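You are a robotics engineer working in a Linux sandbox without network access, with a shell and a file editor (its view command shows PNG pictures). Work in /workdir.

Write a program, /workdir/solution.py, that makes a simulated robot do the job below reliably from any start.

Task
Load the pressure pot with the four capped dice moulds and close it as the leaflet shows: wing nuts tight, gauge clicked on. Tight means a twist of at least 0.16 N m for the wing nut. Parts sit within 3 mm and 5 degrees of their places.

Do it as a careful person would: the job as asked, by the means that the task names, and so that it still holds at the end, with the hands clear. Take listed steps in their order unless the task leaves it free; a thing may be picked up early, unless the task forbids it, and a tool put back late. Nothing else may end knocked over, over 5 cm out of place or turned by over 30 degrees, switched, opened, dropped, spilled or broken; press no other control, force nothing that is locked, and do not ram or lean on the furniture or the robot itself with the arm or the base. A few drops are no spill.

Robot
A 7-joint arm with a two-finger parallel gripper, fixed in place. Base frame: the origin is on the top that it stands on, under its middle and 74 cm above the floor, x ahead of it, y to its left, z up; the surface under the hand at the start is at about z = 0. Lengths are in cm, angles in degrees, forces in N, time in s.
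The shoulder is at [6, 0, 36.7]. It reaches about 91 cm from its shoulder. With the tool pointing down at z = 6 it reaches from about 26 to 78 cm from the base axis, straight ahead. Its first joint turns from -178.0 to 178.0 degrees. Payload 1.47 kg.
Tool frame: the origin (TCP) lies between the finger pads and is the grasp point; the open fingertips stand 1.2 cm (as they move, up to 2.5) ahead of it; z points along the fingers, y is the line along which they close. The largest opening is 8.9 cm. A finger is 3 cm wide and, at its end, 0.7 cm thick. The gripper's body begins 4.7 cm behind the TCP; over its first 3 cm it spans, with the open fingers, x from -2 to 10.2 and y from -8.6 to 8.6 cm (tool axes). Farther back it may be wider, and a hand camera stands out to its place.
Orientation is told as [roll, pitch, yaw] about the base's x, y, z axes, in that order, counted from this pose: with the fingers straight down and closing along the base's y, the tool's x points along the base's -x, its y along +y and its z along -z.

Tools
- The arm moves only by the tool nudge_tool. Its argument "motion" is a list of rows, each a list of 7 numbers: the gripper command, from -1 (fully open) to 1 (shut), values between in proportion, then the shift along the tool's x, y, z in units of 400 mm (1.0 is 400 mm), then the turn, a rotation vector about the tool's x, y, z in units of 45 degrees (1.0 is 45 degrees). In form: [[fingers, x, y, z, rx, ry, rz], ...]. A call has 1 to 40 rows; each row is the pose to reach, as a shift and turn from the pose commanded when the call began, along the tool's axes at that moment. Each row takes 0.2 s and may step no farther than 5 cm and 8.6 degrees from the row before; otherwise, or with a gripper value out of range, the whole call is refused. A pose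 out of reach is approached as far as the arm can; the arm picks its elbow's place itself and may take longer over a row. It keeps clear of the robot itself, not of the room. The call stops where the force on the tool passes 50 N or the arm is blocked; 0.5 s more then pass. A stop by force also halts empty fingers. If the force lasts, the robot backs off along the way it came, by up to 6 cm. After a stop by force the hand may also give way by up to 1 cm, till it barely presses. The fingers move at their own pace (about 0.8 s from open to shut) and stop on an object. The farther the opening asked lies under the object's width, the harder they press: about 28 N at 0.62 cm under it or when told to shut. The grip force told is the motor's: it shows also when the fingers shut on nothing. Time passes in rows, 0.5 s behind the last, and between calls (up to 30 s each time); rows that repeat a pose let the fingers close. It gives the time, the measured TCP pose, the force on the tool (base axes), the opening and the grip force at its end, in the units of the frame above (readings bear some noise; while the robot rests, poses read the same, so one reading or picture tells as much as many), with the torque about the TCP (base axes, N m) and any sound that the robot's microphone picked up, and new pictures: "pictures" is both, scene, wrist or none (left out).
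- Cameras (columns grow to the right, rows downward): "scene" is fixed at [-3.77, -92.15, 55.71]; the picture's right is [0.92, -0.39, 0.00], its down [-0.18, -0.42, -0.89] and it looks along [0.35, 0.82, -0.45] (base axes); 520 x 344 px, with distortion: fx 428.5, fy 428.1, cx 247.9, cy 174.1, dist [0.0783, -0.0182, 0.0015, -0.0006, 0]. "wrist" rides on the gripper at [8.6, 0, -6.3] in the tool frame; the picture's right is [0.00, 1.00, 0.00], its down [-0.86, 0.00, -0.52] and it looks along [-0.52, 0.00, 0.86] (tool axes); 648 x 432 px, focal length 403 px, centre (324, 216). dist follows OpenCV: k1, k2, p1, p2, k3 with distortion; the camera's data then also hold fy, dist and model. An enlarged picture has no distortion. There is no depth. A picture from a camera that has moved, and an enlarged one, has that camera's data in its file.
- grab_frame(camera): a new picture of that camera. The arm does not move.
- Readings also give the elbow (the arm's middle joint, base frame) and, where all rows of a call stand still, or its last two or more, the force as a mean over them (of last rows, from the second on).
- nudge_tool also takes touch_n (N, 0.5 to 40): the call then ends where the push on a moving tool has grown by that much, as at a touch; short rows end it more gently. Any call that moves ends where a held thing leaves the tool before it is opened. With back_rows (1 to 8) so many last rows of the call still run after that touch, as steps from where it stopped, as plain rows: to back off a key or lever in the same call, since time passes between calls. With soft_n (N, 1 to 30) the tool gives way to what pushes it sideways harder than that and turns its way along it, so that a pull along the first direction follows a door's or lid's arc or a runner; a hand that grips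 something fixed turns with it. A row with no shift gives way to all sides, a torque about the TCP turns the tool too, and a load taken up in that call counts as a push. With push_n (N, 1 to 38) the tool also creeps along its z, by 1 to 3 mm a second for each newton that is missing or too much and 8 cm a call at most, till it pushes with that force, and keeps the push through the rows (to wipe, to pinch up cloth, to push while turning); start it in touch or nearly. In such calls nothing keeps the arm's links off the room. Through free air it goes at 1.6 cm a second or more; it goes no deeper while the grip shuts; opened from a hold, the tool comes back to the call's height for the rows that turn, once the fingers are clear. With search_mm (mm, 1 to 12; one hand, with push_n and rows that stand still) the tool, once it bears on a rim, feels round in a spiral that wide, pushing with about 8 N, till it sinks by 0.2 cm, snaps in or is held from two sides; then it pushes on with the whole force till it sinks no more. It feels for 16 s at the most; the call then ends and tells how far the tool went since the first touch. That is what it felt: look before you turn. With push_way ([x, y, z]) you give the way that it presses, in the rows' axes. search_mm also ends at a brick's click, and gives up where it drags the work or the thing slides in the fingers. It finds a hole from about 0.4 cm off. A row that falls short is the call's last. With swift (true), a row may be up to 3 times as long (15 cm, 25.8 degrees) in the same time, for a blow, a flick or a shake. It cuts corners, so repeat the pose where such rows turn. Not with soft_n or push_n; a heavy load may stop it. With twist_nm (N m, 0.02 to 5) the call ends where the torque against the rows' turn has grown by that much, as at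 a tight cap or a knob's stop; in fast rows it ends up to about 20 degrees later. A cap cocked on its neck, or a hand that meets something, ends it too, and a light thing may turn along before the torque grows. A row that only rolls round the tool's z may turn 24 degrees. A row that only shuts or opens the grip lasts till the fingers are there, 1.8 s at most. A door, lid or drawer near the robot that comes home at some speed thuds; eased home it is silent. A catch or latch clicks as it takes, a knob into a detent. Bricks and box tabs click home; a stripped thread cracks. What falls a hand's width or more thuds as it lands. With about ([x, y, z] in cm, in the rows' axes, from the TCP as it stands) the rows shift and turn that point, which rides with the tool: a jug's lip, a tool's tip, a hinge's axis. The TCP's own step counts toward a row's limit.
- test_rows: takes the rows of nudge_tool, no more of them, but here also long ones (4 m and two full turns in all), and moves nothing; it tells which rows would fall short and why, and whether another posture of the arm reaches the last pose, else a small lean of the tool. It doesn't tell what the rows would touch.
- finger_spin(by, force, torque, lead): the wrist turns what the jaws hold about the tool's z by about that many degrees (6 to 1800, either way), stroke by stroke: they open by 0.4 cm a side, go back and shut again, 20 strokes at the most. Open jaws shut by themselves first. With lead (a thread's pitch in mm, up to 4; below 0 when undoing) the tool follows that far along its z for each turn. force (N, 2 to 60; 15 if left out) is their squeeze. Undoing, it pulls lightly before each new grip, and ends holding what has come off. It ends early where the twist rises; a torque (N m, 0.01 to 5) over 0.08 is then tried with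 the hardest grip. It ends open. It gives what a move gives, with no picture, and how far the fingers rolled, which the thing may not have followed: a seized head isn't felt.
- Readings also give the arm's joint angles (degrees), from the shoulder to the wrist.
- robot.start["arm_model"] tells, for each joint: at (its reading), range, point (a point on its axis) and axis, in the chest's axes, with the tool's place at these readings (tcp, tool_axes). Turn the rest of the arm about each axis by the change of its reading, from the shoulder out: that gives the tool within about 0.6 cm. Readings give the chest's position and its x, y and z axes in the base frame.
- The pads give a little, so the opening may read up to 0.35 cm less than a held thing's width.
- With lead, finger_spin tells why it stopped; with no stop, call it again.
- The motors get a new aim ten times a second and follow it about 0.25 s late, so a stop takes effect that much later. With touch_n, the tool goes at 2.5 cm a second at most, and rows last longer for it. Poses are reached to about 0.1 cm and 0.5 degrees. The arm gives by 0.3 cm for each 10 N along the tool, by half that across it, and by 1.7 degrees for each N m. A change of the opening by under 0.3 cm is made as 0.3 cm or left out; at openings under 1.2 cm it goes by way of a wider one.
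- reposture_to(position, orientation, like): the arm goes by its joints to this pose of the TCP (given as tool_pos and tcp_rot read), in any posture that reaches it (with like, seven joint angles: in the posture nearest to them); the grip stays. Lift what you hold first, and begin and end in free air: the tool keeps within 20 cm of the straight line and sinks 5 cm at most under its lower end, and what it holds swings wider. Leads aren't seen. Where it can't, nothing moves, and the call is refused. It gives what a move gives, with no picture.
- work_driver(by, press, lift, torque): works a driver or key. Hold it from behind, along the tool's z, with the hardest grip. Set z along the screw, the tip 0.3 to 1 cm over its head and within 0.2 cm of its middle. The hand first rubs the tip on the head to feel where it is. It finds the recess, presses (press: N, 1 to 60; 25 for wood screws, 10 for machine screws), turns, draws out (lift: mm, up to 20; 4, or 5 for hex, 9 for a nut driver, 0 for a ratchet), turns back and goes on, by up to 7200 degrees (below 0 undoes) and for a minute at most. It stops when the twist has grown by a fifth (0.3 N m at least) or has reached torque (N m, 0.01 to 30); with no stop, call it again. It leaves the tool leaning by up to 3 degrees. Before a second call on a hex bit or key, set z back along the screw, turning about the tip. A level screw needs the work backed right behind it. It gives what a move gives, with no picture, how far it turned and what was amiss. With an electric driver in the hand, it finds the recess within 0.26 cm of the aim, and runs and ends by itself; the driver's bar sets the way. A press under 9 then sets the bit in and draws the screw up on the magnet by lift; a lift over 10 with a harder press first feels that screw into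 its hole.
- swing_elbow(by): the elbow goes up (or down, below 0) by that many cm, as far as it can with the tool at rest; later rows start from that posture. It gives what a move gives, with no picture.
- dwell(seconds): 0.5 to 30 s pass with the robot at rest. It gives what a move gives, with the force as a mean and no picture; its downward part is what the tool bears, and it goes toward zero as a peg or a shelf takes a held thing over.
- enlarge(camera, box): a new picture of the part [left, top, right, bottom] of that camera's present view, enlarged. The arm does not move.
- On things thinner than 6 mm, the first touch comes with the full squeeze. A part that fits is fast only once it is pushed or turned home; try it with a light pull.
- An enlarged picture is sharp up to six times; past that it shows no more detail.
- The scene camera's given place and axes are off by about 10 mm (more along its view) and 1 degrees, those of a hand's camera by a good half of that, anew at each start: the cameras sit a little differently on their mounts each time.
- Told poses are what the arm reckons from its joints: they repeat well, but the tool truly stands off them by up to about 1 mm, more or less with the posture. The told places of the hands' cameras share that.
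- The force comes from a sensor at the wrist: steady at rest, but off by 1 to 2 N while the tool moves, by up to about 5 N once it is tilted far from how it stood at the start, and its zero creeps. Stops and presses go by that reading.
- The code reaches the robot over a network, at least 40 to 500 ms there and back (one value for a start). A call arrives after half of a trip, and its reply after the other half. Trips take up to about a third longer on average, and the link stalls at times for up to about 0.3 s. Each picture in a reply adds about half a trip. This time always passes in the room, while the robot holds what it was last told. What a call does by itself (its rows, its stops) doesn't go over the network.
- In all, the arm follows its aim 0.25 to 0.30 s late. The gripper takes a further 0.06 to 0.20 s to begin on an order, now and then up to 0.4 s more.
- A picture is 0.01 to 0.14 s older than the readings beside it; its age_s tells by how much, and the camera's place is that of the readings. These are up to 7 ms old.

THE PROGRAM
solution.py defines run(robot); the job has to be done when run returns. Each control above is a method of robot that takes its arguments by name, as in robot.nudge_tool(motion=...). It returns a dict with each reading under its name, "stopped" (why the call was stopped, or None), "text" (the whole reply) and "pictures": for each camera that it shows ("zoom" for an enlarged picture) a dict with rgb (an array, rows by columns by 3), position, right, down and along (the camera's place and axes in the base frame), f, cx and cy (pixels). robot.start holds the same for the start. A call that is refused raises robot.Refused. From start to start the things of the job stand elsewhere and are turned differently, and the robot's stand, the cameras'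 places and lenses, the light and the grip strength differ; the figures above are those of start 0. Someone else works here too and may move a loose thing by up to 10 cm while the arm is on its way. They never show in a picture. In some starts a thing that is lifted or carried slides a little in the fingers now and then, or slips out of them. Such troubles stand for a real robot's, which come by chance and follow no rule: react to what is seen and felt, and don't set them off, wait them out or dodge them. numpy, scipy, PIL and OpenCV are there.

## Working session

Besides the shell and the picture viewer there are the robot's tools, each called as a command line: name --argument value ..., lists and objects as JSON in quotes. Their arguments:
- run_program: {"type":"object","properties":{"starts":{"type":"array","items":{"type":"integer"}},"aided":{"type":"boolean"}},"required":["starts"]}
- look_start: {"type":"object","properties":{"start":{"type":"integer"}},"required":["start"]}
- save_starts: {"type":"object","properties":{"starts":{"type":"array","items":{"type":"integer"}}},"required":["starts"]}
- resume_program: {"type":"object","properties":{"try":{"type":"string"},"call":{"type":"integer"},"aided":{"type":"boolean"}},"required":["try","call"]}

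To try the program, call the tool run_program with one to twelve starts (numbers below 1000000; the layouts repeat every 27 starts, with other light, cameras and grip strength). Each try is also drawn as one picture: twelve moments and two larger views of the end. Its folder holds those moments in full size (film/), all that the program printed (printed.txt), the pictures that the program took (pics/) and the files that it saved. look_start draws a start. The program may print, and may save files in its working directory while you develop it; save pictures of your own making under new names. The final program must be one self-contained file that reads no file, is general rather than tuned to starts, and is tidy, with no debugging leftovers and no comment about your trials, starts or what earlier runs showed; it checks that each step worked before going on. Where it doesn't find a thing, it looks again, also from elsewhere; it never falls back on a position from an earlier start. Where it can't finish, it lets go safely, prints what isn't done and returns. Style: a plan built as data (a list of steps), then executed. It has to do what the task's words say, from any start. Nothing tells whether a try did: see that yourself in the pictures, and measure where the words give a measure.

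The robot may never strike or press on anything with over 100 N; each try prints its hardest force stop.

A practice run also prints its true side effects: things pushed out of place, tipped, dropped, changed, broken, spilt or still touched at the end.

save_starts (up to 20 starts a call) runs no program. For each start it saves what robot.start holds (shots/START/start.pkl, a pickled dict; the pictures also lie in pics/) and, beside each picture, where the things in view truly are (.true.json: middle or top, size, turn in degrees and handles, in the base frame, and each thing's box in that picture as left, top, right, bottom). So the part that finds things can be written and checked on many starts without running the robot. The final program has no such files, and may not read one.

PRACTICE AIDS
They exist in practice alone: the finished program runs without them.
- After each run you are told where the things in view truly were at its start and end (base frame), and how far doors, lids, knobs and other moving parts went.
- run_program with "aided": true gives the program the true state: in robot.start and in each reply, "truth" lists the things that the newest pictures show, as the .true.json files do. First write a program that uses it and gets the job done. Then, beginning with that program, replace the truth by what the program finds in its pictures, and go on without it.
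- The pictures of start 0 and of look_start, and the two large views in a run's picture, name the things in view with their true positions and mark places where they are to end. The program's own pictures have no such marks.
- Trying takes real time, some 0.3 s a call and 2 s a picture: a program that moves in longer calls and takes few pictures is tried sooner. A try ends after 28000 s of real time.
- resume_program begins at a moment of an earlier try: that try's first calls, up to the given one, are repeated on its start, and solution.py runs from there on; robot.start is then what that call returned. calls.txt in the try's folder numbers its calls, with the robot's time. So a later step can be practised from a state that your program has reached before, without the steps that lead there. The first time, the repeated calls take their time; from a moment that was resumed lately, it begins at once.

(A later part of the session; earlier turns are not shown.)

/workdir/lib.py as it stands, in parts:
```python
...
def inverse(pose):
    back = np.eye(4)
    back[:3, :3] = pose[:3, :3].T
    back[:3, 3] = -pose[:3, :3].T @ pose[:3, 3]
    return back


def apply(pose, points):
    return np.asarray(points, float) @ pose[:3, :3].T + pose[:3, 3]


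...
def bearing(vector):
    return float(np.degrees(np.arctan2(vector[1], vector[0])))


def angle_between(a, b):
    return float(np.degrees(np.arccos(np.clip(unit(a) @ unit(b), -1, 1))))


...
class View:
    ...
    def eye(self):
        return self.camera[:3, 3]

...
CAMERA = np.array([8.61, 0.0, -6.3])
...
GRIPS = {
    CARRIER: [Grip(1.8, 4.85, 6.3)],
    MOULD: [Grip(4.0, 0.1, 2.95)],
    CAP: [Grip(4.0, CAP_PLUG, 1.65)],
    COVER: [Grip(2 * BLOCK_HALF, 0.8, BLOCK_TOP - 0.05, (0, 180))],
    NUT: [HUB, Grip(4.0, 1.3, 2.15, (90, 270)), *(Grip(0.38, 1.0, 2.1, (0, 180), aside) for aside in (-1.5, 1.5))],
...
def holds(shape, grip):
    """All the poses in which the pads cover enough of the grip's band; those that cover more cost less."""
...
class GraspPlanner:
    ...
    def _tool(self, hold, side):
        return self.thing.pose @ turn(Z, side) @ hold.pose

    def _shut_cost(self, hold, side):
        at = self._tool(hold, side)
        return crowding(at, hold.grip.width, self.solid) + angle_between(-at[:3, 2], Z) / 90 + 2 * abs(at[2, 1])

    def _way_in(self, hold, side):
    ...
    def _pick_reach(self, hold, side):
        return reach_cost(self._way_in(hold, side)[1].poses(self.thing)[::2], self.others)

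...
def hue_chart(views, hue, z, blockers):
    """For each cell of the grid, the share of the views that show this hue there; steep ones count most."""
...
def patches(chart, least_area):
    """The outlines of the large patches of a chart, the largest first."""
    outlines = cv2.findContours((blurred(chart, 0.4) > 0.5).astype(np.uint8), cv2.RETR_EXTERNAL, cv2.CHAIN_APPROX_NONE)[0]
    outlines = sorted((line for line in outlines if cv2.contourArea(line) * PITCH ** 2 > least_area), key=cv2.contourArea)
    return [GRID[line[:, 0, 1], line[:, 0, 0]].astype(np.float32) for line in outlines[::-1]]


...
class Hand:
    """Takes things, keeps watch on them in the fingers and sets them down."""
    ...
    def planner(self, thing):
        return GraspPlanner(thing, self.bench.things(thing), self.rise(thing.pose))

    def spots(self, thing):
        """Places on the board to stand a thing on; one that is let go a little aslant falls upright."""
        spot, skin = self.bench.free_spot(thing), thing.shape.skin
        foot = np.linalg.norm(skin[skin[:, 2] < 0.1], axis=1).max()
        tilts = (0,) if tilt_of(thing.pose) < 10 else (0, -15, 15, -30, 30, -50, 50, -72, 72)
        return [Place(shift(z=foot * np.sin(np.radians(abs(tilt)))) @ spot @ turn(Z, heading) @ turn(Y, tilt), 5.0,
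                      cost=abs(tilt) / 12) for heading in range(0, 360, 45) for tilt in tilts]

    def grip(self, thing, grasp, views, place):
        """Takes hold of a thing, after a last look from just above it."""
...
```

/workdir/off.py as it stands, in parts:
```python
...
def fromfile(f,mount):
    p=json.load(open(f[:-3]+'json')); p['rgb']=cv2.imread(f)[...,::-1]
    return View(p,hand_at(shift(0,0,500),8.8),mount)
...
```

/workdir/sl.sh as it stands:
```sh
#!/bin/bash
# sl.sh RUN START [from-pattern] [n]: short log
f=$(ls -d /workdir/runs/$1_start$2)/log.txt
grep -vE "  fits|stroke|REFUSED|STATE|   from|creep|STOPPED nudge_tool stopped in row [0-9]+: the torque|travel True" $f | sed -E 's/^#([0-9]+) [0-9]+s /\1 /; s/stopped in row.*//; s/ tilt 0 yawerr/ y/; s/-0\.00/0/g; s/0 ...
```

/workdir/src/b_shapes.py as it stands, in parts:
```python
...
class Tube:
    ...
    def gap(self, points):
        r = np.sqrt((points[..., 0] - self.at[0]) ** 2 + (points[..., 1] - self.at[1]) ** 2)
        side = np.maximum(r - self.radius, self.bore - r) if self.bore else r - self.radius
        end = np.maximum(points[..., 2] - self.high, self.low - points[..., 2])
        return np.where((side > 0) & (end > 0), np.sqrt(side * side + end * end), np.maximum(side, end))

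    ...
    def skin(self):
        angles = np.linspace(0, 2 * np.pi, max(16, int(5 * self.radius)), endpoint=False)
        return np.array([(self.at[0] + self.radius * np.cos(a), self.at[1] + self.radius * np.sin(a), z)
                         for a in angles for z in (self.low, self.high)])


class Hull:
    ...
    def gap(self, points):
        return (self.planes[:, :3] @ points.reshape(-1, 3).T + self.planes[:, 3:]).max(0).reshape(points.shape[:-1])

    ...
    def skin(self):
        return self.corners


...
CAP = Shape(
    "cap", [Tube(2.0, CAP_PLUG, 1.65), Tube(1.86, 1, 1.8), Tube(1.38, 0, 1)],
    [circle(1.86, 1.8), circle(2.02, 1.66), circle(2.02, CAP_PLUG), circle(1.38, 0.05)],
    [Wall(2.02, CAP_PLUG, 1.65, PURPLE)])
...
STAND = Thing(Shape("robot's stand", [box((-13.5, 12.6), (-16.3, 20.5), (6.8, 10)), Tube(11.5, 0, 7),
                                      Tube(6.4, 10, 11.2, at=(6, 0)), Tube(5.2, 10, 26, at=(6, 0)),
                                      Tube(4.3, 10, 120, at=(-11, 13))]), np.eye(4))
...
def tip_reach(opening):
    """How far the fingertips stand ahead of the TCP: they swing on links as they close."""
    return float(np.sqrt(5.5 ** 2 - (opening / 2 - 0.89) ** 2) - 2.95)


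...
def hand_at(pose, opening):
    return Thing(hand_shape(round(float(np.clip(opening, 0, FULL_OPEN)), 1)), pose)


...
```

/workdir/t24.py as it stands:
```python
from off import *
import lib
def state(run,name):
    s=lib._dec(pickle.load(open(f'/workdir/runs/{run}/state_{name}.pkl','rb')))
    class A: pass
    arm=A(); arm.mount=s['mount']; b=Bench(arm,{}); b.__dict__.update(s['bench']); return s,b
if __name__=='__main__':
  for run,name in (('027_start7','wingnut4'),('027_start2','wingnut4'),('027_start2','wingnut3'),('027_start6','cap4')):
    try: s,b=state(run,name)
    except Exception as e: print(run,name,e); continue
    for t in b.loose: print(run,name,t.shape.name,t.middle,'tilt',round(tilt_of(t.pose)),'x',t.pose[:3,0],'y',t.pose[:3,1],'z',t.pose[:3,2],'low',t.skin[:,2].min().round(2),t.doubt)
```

View /workdir/pics/m.png

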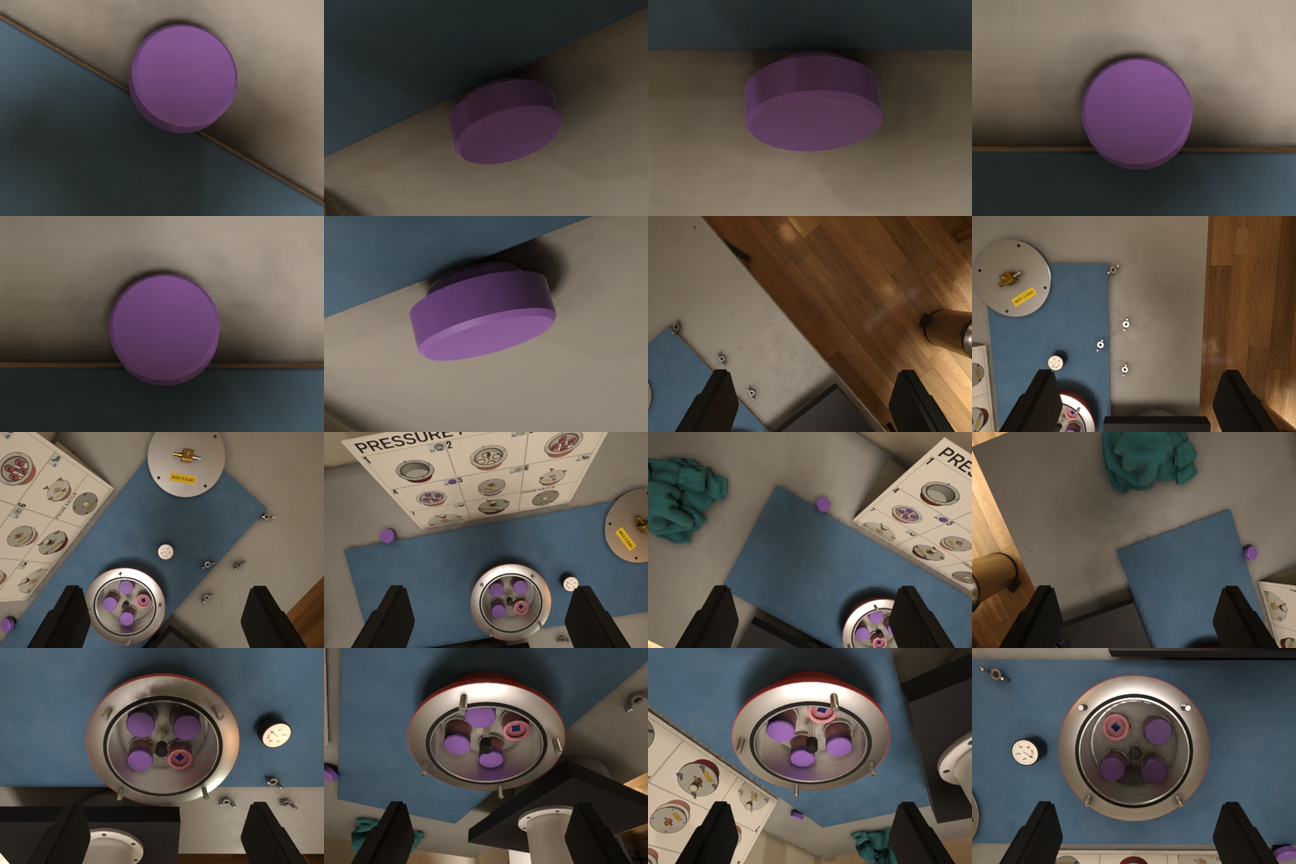

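```bash
cd /workdir && cat > t26.py <<'E'
from t24 import *
import collections
def why(pl,places,grips,lean=180):
    C=collections.Counter(); ok=[]
    for hold in (h for g in grips for h in holds(pl.thing.shape,g) if angle_between(-h.pose[:3,2],Z)<lean):
        re=[p for p in places if (p.pose@hold.pose)[2,2]<-.3]
        for side in hold.grip.sides:
            at=pl._tool(hold,side)
            if at[2,2]>=-.3: continue
            a=pl._shut_cost(hold,side)
            if a==np.inf: C['shut']+=1; continue
            if pl._way_in(hold,side)[0]==np.inf: C['way']+=1; continue
            if pl._pick_reach(hold,side)==np.inf: C['reach']+=1; continue
            C['pick ok']+=1; ok.append((hold,side,re))
    print(C); return ok
if __name__=='__main__':
    s,b=state('027_start6','cap4'); cap=[t for t in b.loose if t.shape is CAP][0]
    print(b.board.pose[:3,3],bearing(b.board.pose[:3,0]),b.board.shape.skin.max(0),[(t.shape.name,t.doubt) for t in b.room])
    h=Hand(None,b); pl=h.planner(cap)
    ok=why(pl,h.spots(cap),GRIPS[CAP],45)
    for hold in holds(CAP,GRIPS[CAP][0]):
        if angle_between(-hold.pose[:3,2],Z)<31:
            for side in (0,):
                at=pl._tool(hold,side); sh=hand_at(at,4.0).shape; pts=apply(at,sh.skin); sl=0.035*(tip_reach(4)-sh.skin[:,2])
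                print(round(90-bearing(-hold.pose[[0,2],2])),apply(hold.pose,(0,0,tip_reach(4))),{t.shape.name:round(float((t.gap(pts)-sl).min()),2) for t in pl.solid if (t.gap(pts)-sl).min()<1})
E
python t26.py
```

```text
[29.93  7.31  0.  ] 0.22121895849704742 [16.87 60.8   1.  ] [('table', 0.0), ("robot's stand", 0.0), ('board', 0.0), ('leaflet', 0.0), ('wall', 0.0), ('cloth', 0.5)]
Counter({'shut': 1968})
-30 [0.   0.   0.65] {'table': 0.95, 'board': 0.07, 'leaflet': -1.32}
-30 [ 0.5   0.   -0.22] {'table': -0.05, 'board': 0.05, 'leaflet': -1.36}
-30 [1.05 0.   1.03] {'table': 0.85, 'leaflet': -2.06}
-30 [-0.85  0.   -0.07] {'table': 0.64, 'board': -0.36, 'leaflet': -0.42}
-30 [0.   0.   0.95] {'board': 0.22, 'leaflet': -1.34}
-30 [0.5  0.   0.08] {'table': 0.23, 'board': 0.18, 'leaflet': -1.43}
-30 [1.05 0.   1.33] {'leaflet': -2.1}
-30 [-0.85  0.    0.23] {'table': 0.91, 'board': -0.09, 'leaflet': -0.44}
-30 [0.5  0.   0.38] {'table': 0.5, 'board': 0.32, 'leaflet': -1.47}
-30 [1.05 0.   1.63] {'leaflet': -2.27}
-30 [-0.85  0.    0.53] {'board': 0.19, 'leaflet': -0.46}
-30 [0.5  0.   0.68] {'table': 0.77, 'board': 0.48, 'leaflet': -1.65}
-20 [0.   0.   0.65] {'table': 0.98, 'board': 0.21, 'leaflet': -2.9}
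-20 [0.  0.  0.8] {'board': 0.34, 'leaflet': -2.91}
-20 [0.   0.   0.95] {'board': 0.48, 'leaflet': -2.93}
-20 [0.  0.  1.1] {'board': 0.62, 'leaflet': -2.94}
-15 [0.   0.   0.65] {'table': 0.85, 'board': 0.34, 'leaflet': -3.89}
-15 [0.  0.  0.8] {'table': 0.98, 'board': 0.47, 'leaflet': -3.9}
-15 [0.   0.   0.95] {'board': 0.61, 'leaflet': -3.92}
-15 [0.  0.  1.1] {'board': 0.69, 'leaflet': -3.93}
-10 [0.   0.   0.65] {'table': 0.72, 'board': 0.47, 'leaflet': -4.86}
-10 [0.  0.  0.8] {'table': 0.86, 'board': 0.59, 'leaflet': -4.87}
-10 [0.   0.   0.95] {'table': 0.99, 'board': 0.65, 'leaflet': -4.88}
-10 [0.  0.  1.1] {'board': 0.77, 'leaflet': -4.89}
-5 [0.   0.   0.65] {'table': 0.59, 'board': 0.55, 'leaflet': -5.86}
-5 [0.  0.  0.8] {'table': 0.73, 'board': 0.61, 'leaflet': -5.87}
-5 [0.   0.   0.95] {'table': 0.87, 'board': 0.72, 'leaflet': -5.88}
-5 [0.  0.  1.1] {'board': 0.86, 'leaflet': -5.9}
0 [0.   0.   0.65] {'table': 0.47, 'board': 0.59, 'leaflet': -7.07}
0 [0.  0.  0.8] {'table': 0.61, 'board': 0.67, 'leaflet': -7.08}
0 [0.   0.   0.95] {'table': 0.75, 'board': 0.81, 'leaflet': -7.09}
0 [0.  0.  1.1] {'table': 0.88, 'board': 0.94, 'leaflet': -7.11}
5 [0.   0.   0.65] {'table': 0.36, 'board': 0.63, 'leaflet': -8.23}
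5 [0.  0.  0.8] {'table': 0.49, 'board': 0.75, 'leaflet': -8.24}
5 [0.   0.   0.95] {'table': 0.63, 'board': 0.89, 'leaflet': -8.25}
5 [0.  0.  1.1] {'table': 0.77, 'leaflet': -8.26}
10 [0.   0.   0.65] {'table': 0.25, 'board': 0.7, 'leaflet': -9.33}
10 [0.  0.  0.8] {'table': 0.38, 'board': 0.83, 'leaflet': -9.34}
10 [0.   0.   0.95] {'table': 0.52, 'board': 0.97, 'leaflet': -9.35}
10 [0.  0.  1.1] {'table': 0.65, 'leaflet': -9.36}
15 [0.   0.   0.65] {'table': 0.14, 'board': 0.77, 'leaflet': -9.81}
15 [0.  0.  0.8] {'table': 0.28, 'board': 0.91, 'leaflet': -9.82}
15 [0.   0.   0.95] {'table': 0.41, 'leaflet': -9.83}
15 [0.  0.  1.1] {'table': 0.55, 'leaflet': -9.84}
20 [0.   0.   0.65] {'table': 0.04, 'board': 0.84, 'leaflet': -10.04}
20 [0.  0.  0.8] {'table': 0.18, 'board': 0.98, 'leaflet': -10.05}
20 [0.   0.   0.95] {'table': 0.32, 'leaflet': -10.06}
20 [0.  0.  1.1] {'table': 0.45, 'leaflet': -10.07}
30 [0.   0.   0.65] {'table': -0.13, 'board': 0.96, 'leaflet': -9.96}
30 [-0.5   0.   -0.22] {'table': -0.71, 'board': 0.37, 'leaflet': -10.14}
30 [ 0.85  0.   -0.07] {'table': -1.14, 'leaflet': -10.01}
30 [-1.05  0.    1.03] {'table': 0.65, 'board': 0.88, 'leaflet': -10.25}
30 [0.   0.   0.95] {'table': 0.15, 'leaflet': -9.98}
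30 [-0.5   0.    0.08] {'table': -0.43, 'board': 0.5, 'leaflet': -10.02}
30 [0.85 0.   0.23] {'table': -0.86, 'leaflet': -10.06}
30 [-1.05  0.    1.33] {'table': 0.92, 'leaflet': -10.12}
30 [-0.5   0.    0.38] {'table': -0.16, 'board': 0.62, 'leaflet': -10.04}
30 [0.85 0.   0.53] {'table': -0.59, 'leaflet': -10.09}
30 [-1.05  0.    1.63] {'leaflet': -10.21}
30 [-0.5   0.    0.68] {'table': 0.11, 'board': 0.85, 'leaflet': -10.06}
```

```bash
cd /workdir && cat > t27.py <<'E'
from t24 import *
s,b=state('027_start6','cap4')
V=[]
for n in (654,658,661,665,668,671,674,677,680,684,687,690):
    v=fromfile(f'runs/027_start6/pics/{n}_wrist.png',s['mount']); 
    cam=np.eye(4); cam[:3]=np.transpose([(0,1,0),(-.857,0,-.515),(-.515,0,.857),CAMERA]); v.hand=hand_at(v.told@inverse(cam),8.88); V.append(v)
a=hue_chart(V,'board',1,[STAND]); c=hue_chart(V,'cloth',2,[STAND])
im=(np.dstack([a,c,0*a])*255).astype(np.uint8); cv2.imwrite('pics/m.png',im.transpose(1,0,2)[::-1,::-1])
print([round(cv2.contourArea(p)) for p in patches(a,20)])
E
python t27.py
```

```text
[2648, 360]
```

View /workdir/pics/m.png

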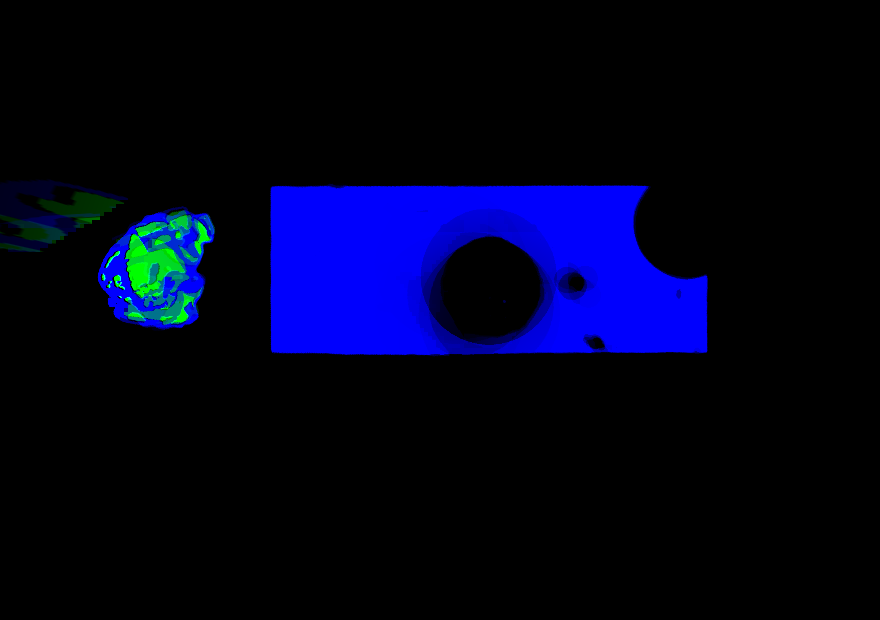

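```bash
cd /workdir && ./sl.sh 027 6 "= carrier" 110 150 | grep -E "=====|base|down|check|TROUB|SLI"
```

```text
2 ===== carrier
88 base [-.02 -.02 0] .51 | err [.02 .03 -.05] y -4.23
94 down [0 0] [.01 .12 .01] [.95 -.60 4.55]
103 check carrier [-.11 0 0] [-.01 .04 .30] .48 | err [.05 .06 -.01] y .07
103 ===== mould 1
158 base [-.07 .07 0] .59 | err [-.02 .14 0] y .07
163 down [0 0] [.03 0 .57] [.07 -.46 2.48]
169 down [0 -.15] [-.02 -.19 -.03] [-.33 -.28 3.13]
178 check mould 1 [.04 -.04 .08] [1.06 .43 -.09] .69 | err [.06 .11 .08] y -.01
178 ===== mould 2
210 base [-.05 .08 0] .63 | err [0 .05 0] y .07
216 down [0 0] [-.04 -.03 -.01] [-.70 -.14 8.83]
226 check mould 2 [-.12 -.08 .14] [-.03 .02 .07] .64 | err [-.01 .08 .14] y .14
226 ===== mould 3
259 base [-.05 .08 0] .59 | err [.09 .05 0] y .07
264 down [0 0] [0 0 .01] [-.04 .21 3.77]
275 check mould 3 [-.12 -.02 .03] [0 -.38 -.11] .72 | err [.04 .12 .03] y -.04
275 ===== mould 4
329 base [-.05 .08 0] .56 | err [.10 .05 0] y .07
335 down [0 0] [-.02 0 .59] [-.92 -.74 3.06]
341 down [-.10 -.10] [-.10 -.11 .01] [.08 .37 4.39]
350 check mould 4 [0 -.14 .08] [-1.48 .79 -.44] .72 | err [.03 .06 .08] y -.38
350 ===== cap 1
379 base [-.04 -.08 0] .86 | err [.06 .04 0] y -.02
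384 down [0 0] [.02 -.01 -.01] [-.21 .59 2.87]
395 check cap 1 [.08 -.03 .08] [-.22 .66 -.04] .75 | err [.06 .02 .08] y 0
395 ===== cap 2
428 base [.04 -.06 0] .84 | err [.03 .02 0] y .14
434 down [0 0] [0 -.03 .01] [-.15 .62 3.56]
443 check cap 2 [.05 .01 .13] [.12 .48 0] .72 | err [0 .02 .13] y 0
443 ===== cap 3
476 base [-.04 -.02 0] .82 | err [0 .09 0] y -.04
481 down [0 0] [.06 -.03 -.01] [-.79 .27 5.69]
490 check cap 3 [.05 .04 .09] [.24 -.26 0] .80 | err [.08 .06 .09] y 0
490 ===== cap 4
498 TROUBLE cap 4 there is no way to grasp it
507 TROUBLE cap 4 there is no way to grasp it
515 TROUBLE cap 4 there is no way to grasp it
575 TROUBLE cap 4 there is no way to grasp it
585 TROUBLE cap 4 there is no way to grasp it
595 TROUBLE cap 4 there is no way to grasp it
648 TROUBLE cap 4 there is no way to grasp it
657 TROUBLE cap 4 there is no way to grasp it
```

```bash
cd /workdir && ./sl.sh 027 3 "= mould 4" 62 150 ; echo; ./sl.sh 027 7 "= mould 1" 150 150 | grep -E "=====|base|down|check|TROUB|SLI|survey|anchor" | head -70
```

```text
263 ===== mould 4
271 inspect mould 2 [18.47 29.54 2.50] tilt 0 score .90 | err [-.03 .04 0] y -.08
276 hover [.07 .05 0] .88 | err [.04 .09 0] y -.09
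282 grip 3.83 26.70 [-.29 .26 .12] [.04 -.07 .02]
283 gripped [-.35 -.09 .11] [.02 -.72 0] .65 | err [.03 -.01 0] y -.08
296 in hand [-.18 .02 .31] [-.06 -5.48 -.01] .61 | err [.23 .12 .23] tilt 6 yawerr -10.38
296 SLID | err [.08 -.05 -.08] tilt 6 yawerr -10.24
297 base [-.01 .06 0] .59 | err [.03 .10 0] y .36
303 down [0 0] [-.02 .02 -.08] [-.74 -.34 4.24]
312 check mould 4 [-.03 -.06 .13] [.01 -.69 11.10] .60 | err [-.01 -.04 .13] y -.53
312 TROUBLE mould 4 it does not sit in its place
320 inspect mould 2 [23.49 -13.09 3.90] tilt 2.17 score .66 | err [-.01 .01 .10] y -1.23
325 hover [.01 .02 0] .69 | err [0 .03 .10] y -1.29
328 grip 3.83 26.20 [.06 .56 .68] [.01 0 .04]
329 gripped [-.40 -.05 .21] [-.03 -1.73 .01] .38 | err [.03 .01 .07] y -.46
335 in hand [.03 -.01 .09] [.05 1.52 -.03] .69 | err [.09 .03 .17] tilt 1 yawerr -4.50
336 base [-.01 .08 0] .58 | err [-.06 .03 0] y .36
342 down [0 0] [-.04 .05 .55] [-.01 -.11 .30]
344 down [0 0] [0 .02 .16] [-1.27 1.23 4.66]
349 down [-.15 .10] [-.10 .09 .71] [.86 -1.26 3.35]
355 down [-.10 -.05] [-.11 -.05 .19] [-1.03 .94 4.13]
364 check mould 4 [.01 -.17 .08] [.11 -.15 4.75] .58 | err [-.02 0 .08] y .12
364 TROUBLE mould 4 it does not sit in its place
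372 inspect mould 2 [23.34 -13.18 3.90] tilt 1.61 score .67 | err [-.06 .02 .10] y -.24
382 hover [.11 .01 0] .77 | err [.05 .03 .10] y -.08
388 grip 3.83 26.40 [.09 .51 .70] [.04 .05 .04]
389 gripped [-.37 -.07 .23] [.03 -4.11 .01] .65 | err [.04 .05 .15] y -.09
395 in hand [.16 .01 -.09] [.10 2.01 .02] .74 | err [-.01 -.02 .12] tilt 2 yawerr -.70
396 base [.05 -.01 0] .57 | err [.10 -.07 0] y .36
401 down [0 0] [-.02 -.01 .71] [-.69 -.54 2.64]
406 down [-.10 -.10] [-.15 -.14 .18] [.49 .48 3.78]
418 check mould 4 [.02 .04 .10] [.26 1.93 -.80] .61 | err [.09 .04 .10] y -1.43
418 ===== cap 1
429 inspect cap 2 [44.18 27.12 1.90] tilt 0 score .66 | err [.08 -.08 0] y 0
435 hover [.01 .05 0] .80 | err [.09 -.03 0] y 0
439 grip 3.83 26.30 [-.04 .56 .81] [-.01 -.01 -.03]
440 gripped [-.28 -.08 .07] [-.11 -1.70 0] .76 | err [.02 -.03 0] y 0
453 in hand [.07 .02 -.04] [-.04 .34 0] .72 | err [.03 -.06 -.01] tilt 1 yawerr 0
454 base [.18 -.04 0] .83 | err [.06 -.06 0] y -.32
460 down [0 0] [-.09 -.02 -.02] [-.37 .49 3.29]
469 check cap 1 [0 .16 .12] [.20 .97 -.02] .66 | err [.04 -.03 .12] y 0
469 ===== cap 2
476 inspect cap 2 [35.08 30.49 1.90] tilt 0 score .67 | err [-.02 -.01 0] y 0
484 hover [.12 -.03 0] .78 | err [.10 -.04 0] y 0
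488 grip 3.83 26.70 [.24 .62 .76] [0 -.01 .02]
489 gripped [-.26 -.10 .10] [-.05 -1.58 0] .77 | err [.04 .08 0] y 0
500 in hand [.02 .01 0] [-.03 .19 0] .67 | err [.01 -.01 -.04] y 0
501 base [.16 -.10 0] .81 | err [.09 -.03 0] y -.72
507 down [0 0] [-.05 .01 .01] [-.52 .16 4.12]
517 check cap 2 [.19 .16 .19] [1.90 -1.86 -.13] .63 | err [.05 -.08 .19] y 0
517 ===== cap 3
525 inspect cap 2 [37.51 22.07 2.00] tilt .12 score .88 | err [.01 -.03 .10] y 0
530 hover [.10 .01 0] .81 | err [.11 -.02 0] y 0
533 grip 3.83 26.10 [.12 .73 .67] [0 .04 .04]
534 gripped [-.28 -.04 .07] [.02 -1.64 0] .79 | err [.02 .04 0] y 0
545 in hand [.04 -.05 0] [.01 .23 0] .71 | err [.04 -.03 -.01] y 0
546 base [.02 .09 0] .85 | err [.03 .07 0] y .44
551 down [0 0] [.04 0 -.02] [-.31 .56 5.77]
560 check cap 3 [-.04 .11 .10] [.78 -.19 .09] .73 | err [.11 .02 .10] y 0
560 ===== cap 4
568 inspect cap 2 [36.72 6.17 2.02] tilt .57 score .89 | err [.02 .07 .12] y 0
575 hover [.08 -.13 0] .85 | err [.10 -.06 0] y 0

113 ===== mould 1
147 base [0 -.08 0] .58 | err [.05 0 0] y -.74
153 down [0 0] [-.06 .04 .58] [0 -.31 .48]
155 down [0 0] [-.01 -.01 .50] [.41 -.94 2.28]
160 down [.05 -.15] [.07 -.13 .04] [-.66 .44 3.10]
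170 check mould 1 [.16 .11 .22] [1.29 .03 -6.05] .73 | err [.15 .03 .22] y .21
170 TROUBLE mould 1 it does not sit in its place
202 base [-.09 -.12 0] .63 | err [.06 -.03 0] y .26
208 down [0 0] [.04 0 .58] [.47 -.84 2.88]
214 down [.05 -.15] [.05 -.15 .04] [-.31 -.30 3.71]
224 check mould 1 [.20 .01 .18] [2.61 .48 -.05] .68 | err [.12 -.02 .18] y .22
224 ===== mould 2
254 SLID | err [.02 .06 -.06] y .22
255 base [-.05 -.05 0] .58 | err [.10 .04 0] y .26
261 down [0 0] [.04 -.01 .30] [.41 .65 1.54]
266 down [.05 .15] [.05 .11 .08] [-.41 -.13 3.20]
276 check mould 2 [-.11 .20 .29] [2.86 .65 -.68] .70 | err [.17 .11 .28] y -.40
276 ===== mould 3
308 base [-.24 -.11 0] .58 | err [-.09 -.03 0] y .26
313 down [0 0] [0 0 -.04] [-.14 .06 4.02]
323 check mould 3 [.23 -.11 .29] [1.17 -1.23 .43] .62 | err [.09 -.11 .29] y .68
323 ===== mould 4
337 TROUBLE mould 4 it is no longer where it was
399 survey [('cov', 37, -41, .86), ('mou', 40, 50, .64), ('cap', 42, 11, .75), ('cap', 36, 34, .75), ('cap', 47, 39, .75), ('cap', 32, 40, .75), ('gau
422 TROUBLE mould 4 it has slipped out of the fingers
422 SLIP at [30.43 17.01 18.10] 20.18
480 survey [('cov', 37, -41, .57), ('mou', 24, 36, .74), ('cap', 36, 34, .75), ('cap', 42, 11, .75), ('cap', 47, 39, .74), ('cap', 32, 40, .74), ('gau
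494 TROUBLE mould 4 it is no longer where it was
539 survey [('cov', 37, -41, .6), ('mou', 24, 36, .74), ('cap', 36, 34, .75), ('cap', 32, 40, .75), ('cap', 42, 11, .75), ('cap', 47, 39, .75), ('gau'
563 TROUBLE mould 4 it has slipped out of the fingers
563 SLIP at [24.09 36.05 7.85] 86.48
599 SLID | err [-.04 .08 .03] y 5.03
600 base [-.21 .02 0] .55 | err [-.06 .11 0] y .22
605 down [0 0] [.04 -.06 .55] [-.78 -1.24 2.90]
611 down [-.10 -.15] [-.06 -.19 .12] [.32 .47 3.37]
620 check mould 4 [-.01 -.27 .20] [-.32 2.69 -5.74] .61 | err [.09 .11 .19] y -.53
620 TROUBLE mould 4 it does not sit in its place
649 base [-.13 -.13 0] .53 | err [.01 -.04 0] y .22
655 down [0 0] [.01 .02 -.02] [.21 0 3.59]
677 check mould 4 [.19 -.08 .34] [1.12 -1.29 -.90] .55 | err [.04 .01 .34] y -.69
677 ===== cap 1
692 TROUBLE cap 1 it is no longer where it was
724 SLID | err [-.04 .14 .20] tilt 1 yawerr 0
725 base [-.06 0 0] .86 | err [.12 0 0] y .17
730 down [0 0] [.05 -.07 .55] [-.44 -.09 4.54]
736 down [-.10 0] [-.07 -.02 .46] [-.52 .49 3.90]
741 down [-.15 .10] [-.14 .12 .31] [-.29 .07 3.61]
747 down [-.25 0] [-.23 .04 .44] [.11 .09 .02]
749 down [-.25 0] [-.21 .01 .33] [-.44 .49 2.95]
755 down [-.25 .15] [-.27 .14 .26] [-.11 .07 3.91]
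761 down [0 .20] [.05 .23 .52] [-.64 -.06 3.22]
766 down [-.40 .10] [-.34 .05 .59] [.41 .16 3.34]
772 down [-.15 .25] [-.19 .23 .24] [-.29 .40 3.68]
778 down [-.40 .30] [-.40 .31 .66] [.20 -.69 2.75]
784 down [-.25 -.15] [-.19 -.15 .64] [-.39 .46 5.01]
789 down [-.50 .15] [-.50 .12 .74] [-.32 .01 5.15]
795 down [-.15 .35] [-.19 .34 .51] [.25 -.30 .16]
797 down [-.15 .35] [-.18 .33 .20] [-.19 .08 4.16]
807 check cap 1 [-.17 -.03 .22] [1.28 -.09 -.03] .70 | err [.13 .07 .22] y 0
807 ===== cap 2
838 base [-.14 -.13 0] .85 | err [.10 0 0] y -.46
843 down [0 0] [-.04 .02 -.12] [-.40 .09 3.40]
851 check cap 2 [.07 -.21 .19] [-.11 1.50 -.17] .64 | err [.04 -.07 .19] y 0
851 ===== cap 3
879 base [-.15 .27 0] .82 | err [-.03 .13 0] y .65
885 down [0 0] [.01 .01 .13] [-.23 -.08 1.47]
887 down [0 0] [0 .02 -.14] [-.16 -.16 4.81]
897 check cap 3 [-.19 .03 .27] [.83 -1.58 .14] .69 | err [.03 .08 .27] y 0
897 ===== cap 4
936 base [-.05 .04 0] .83 | err [.02 .02 0] y -.68
```

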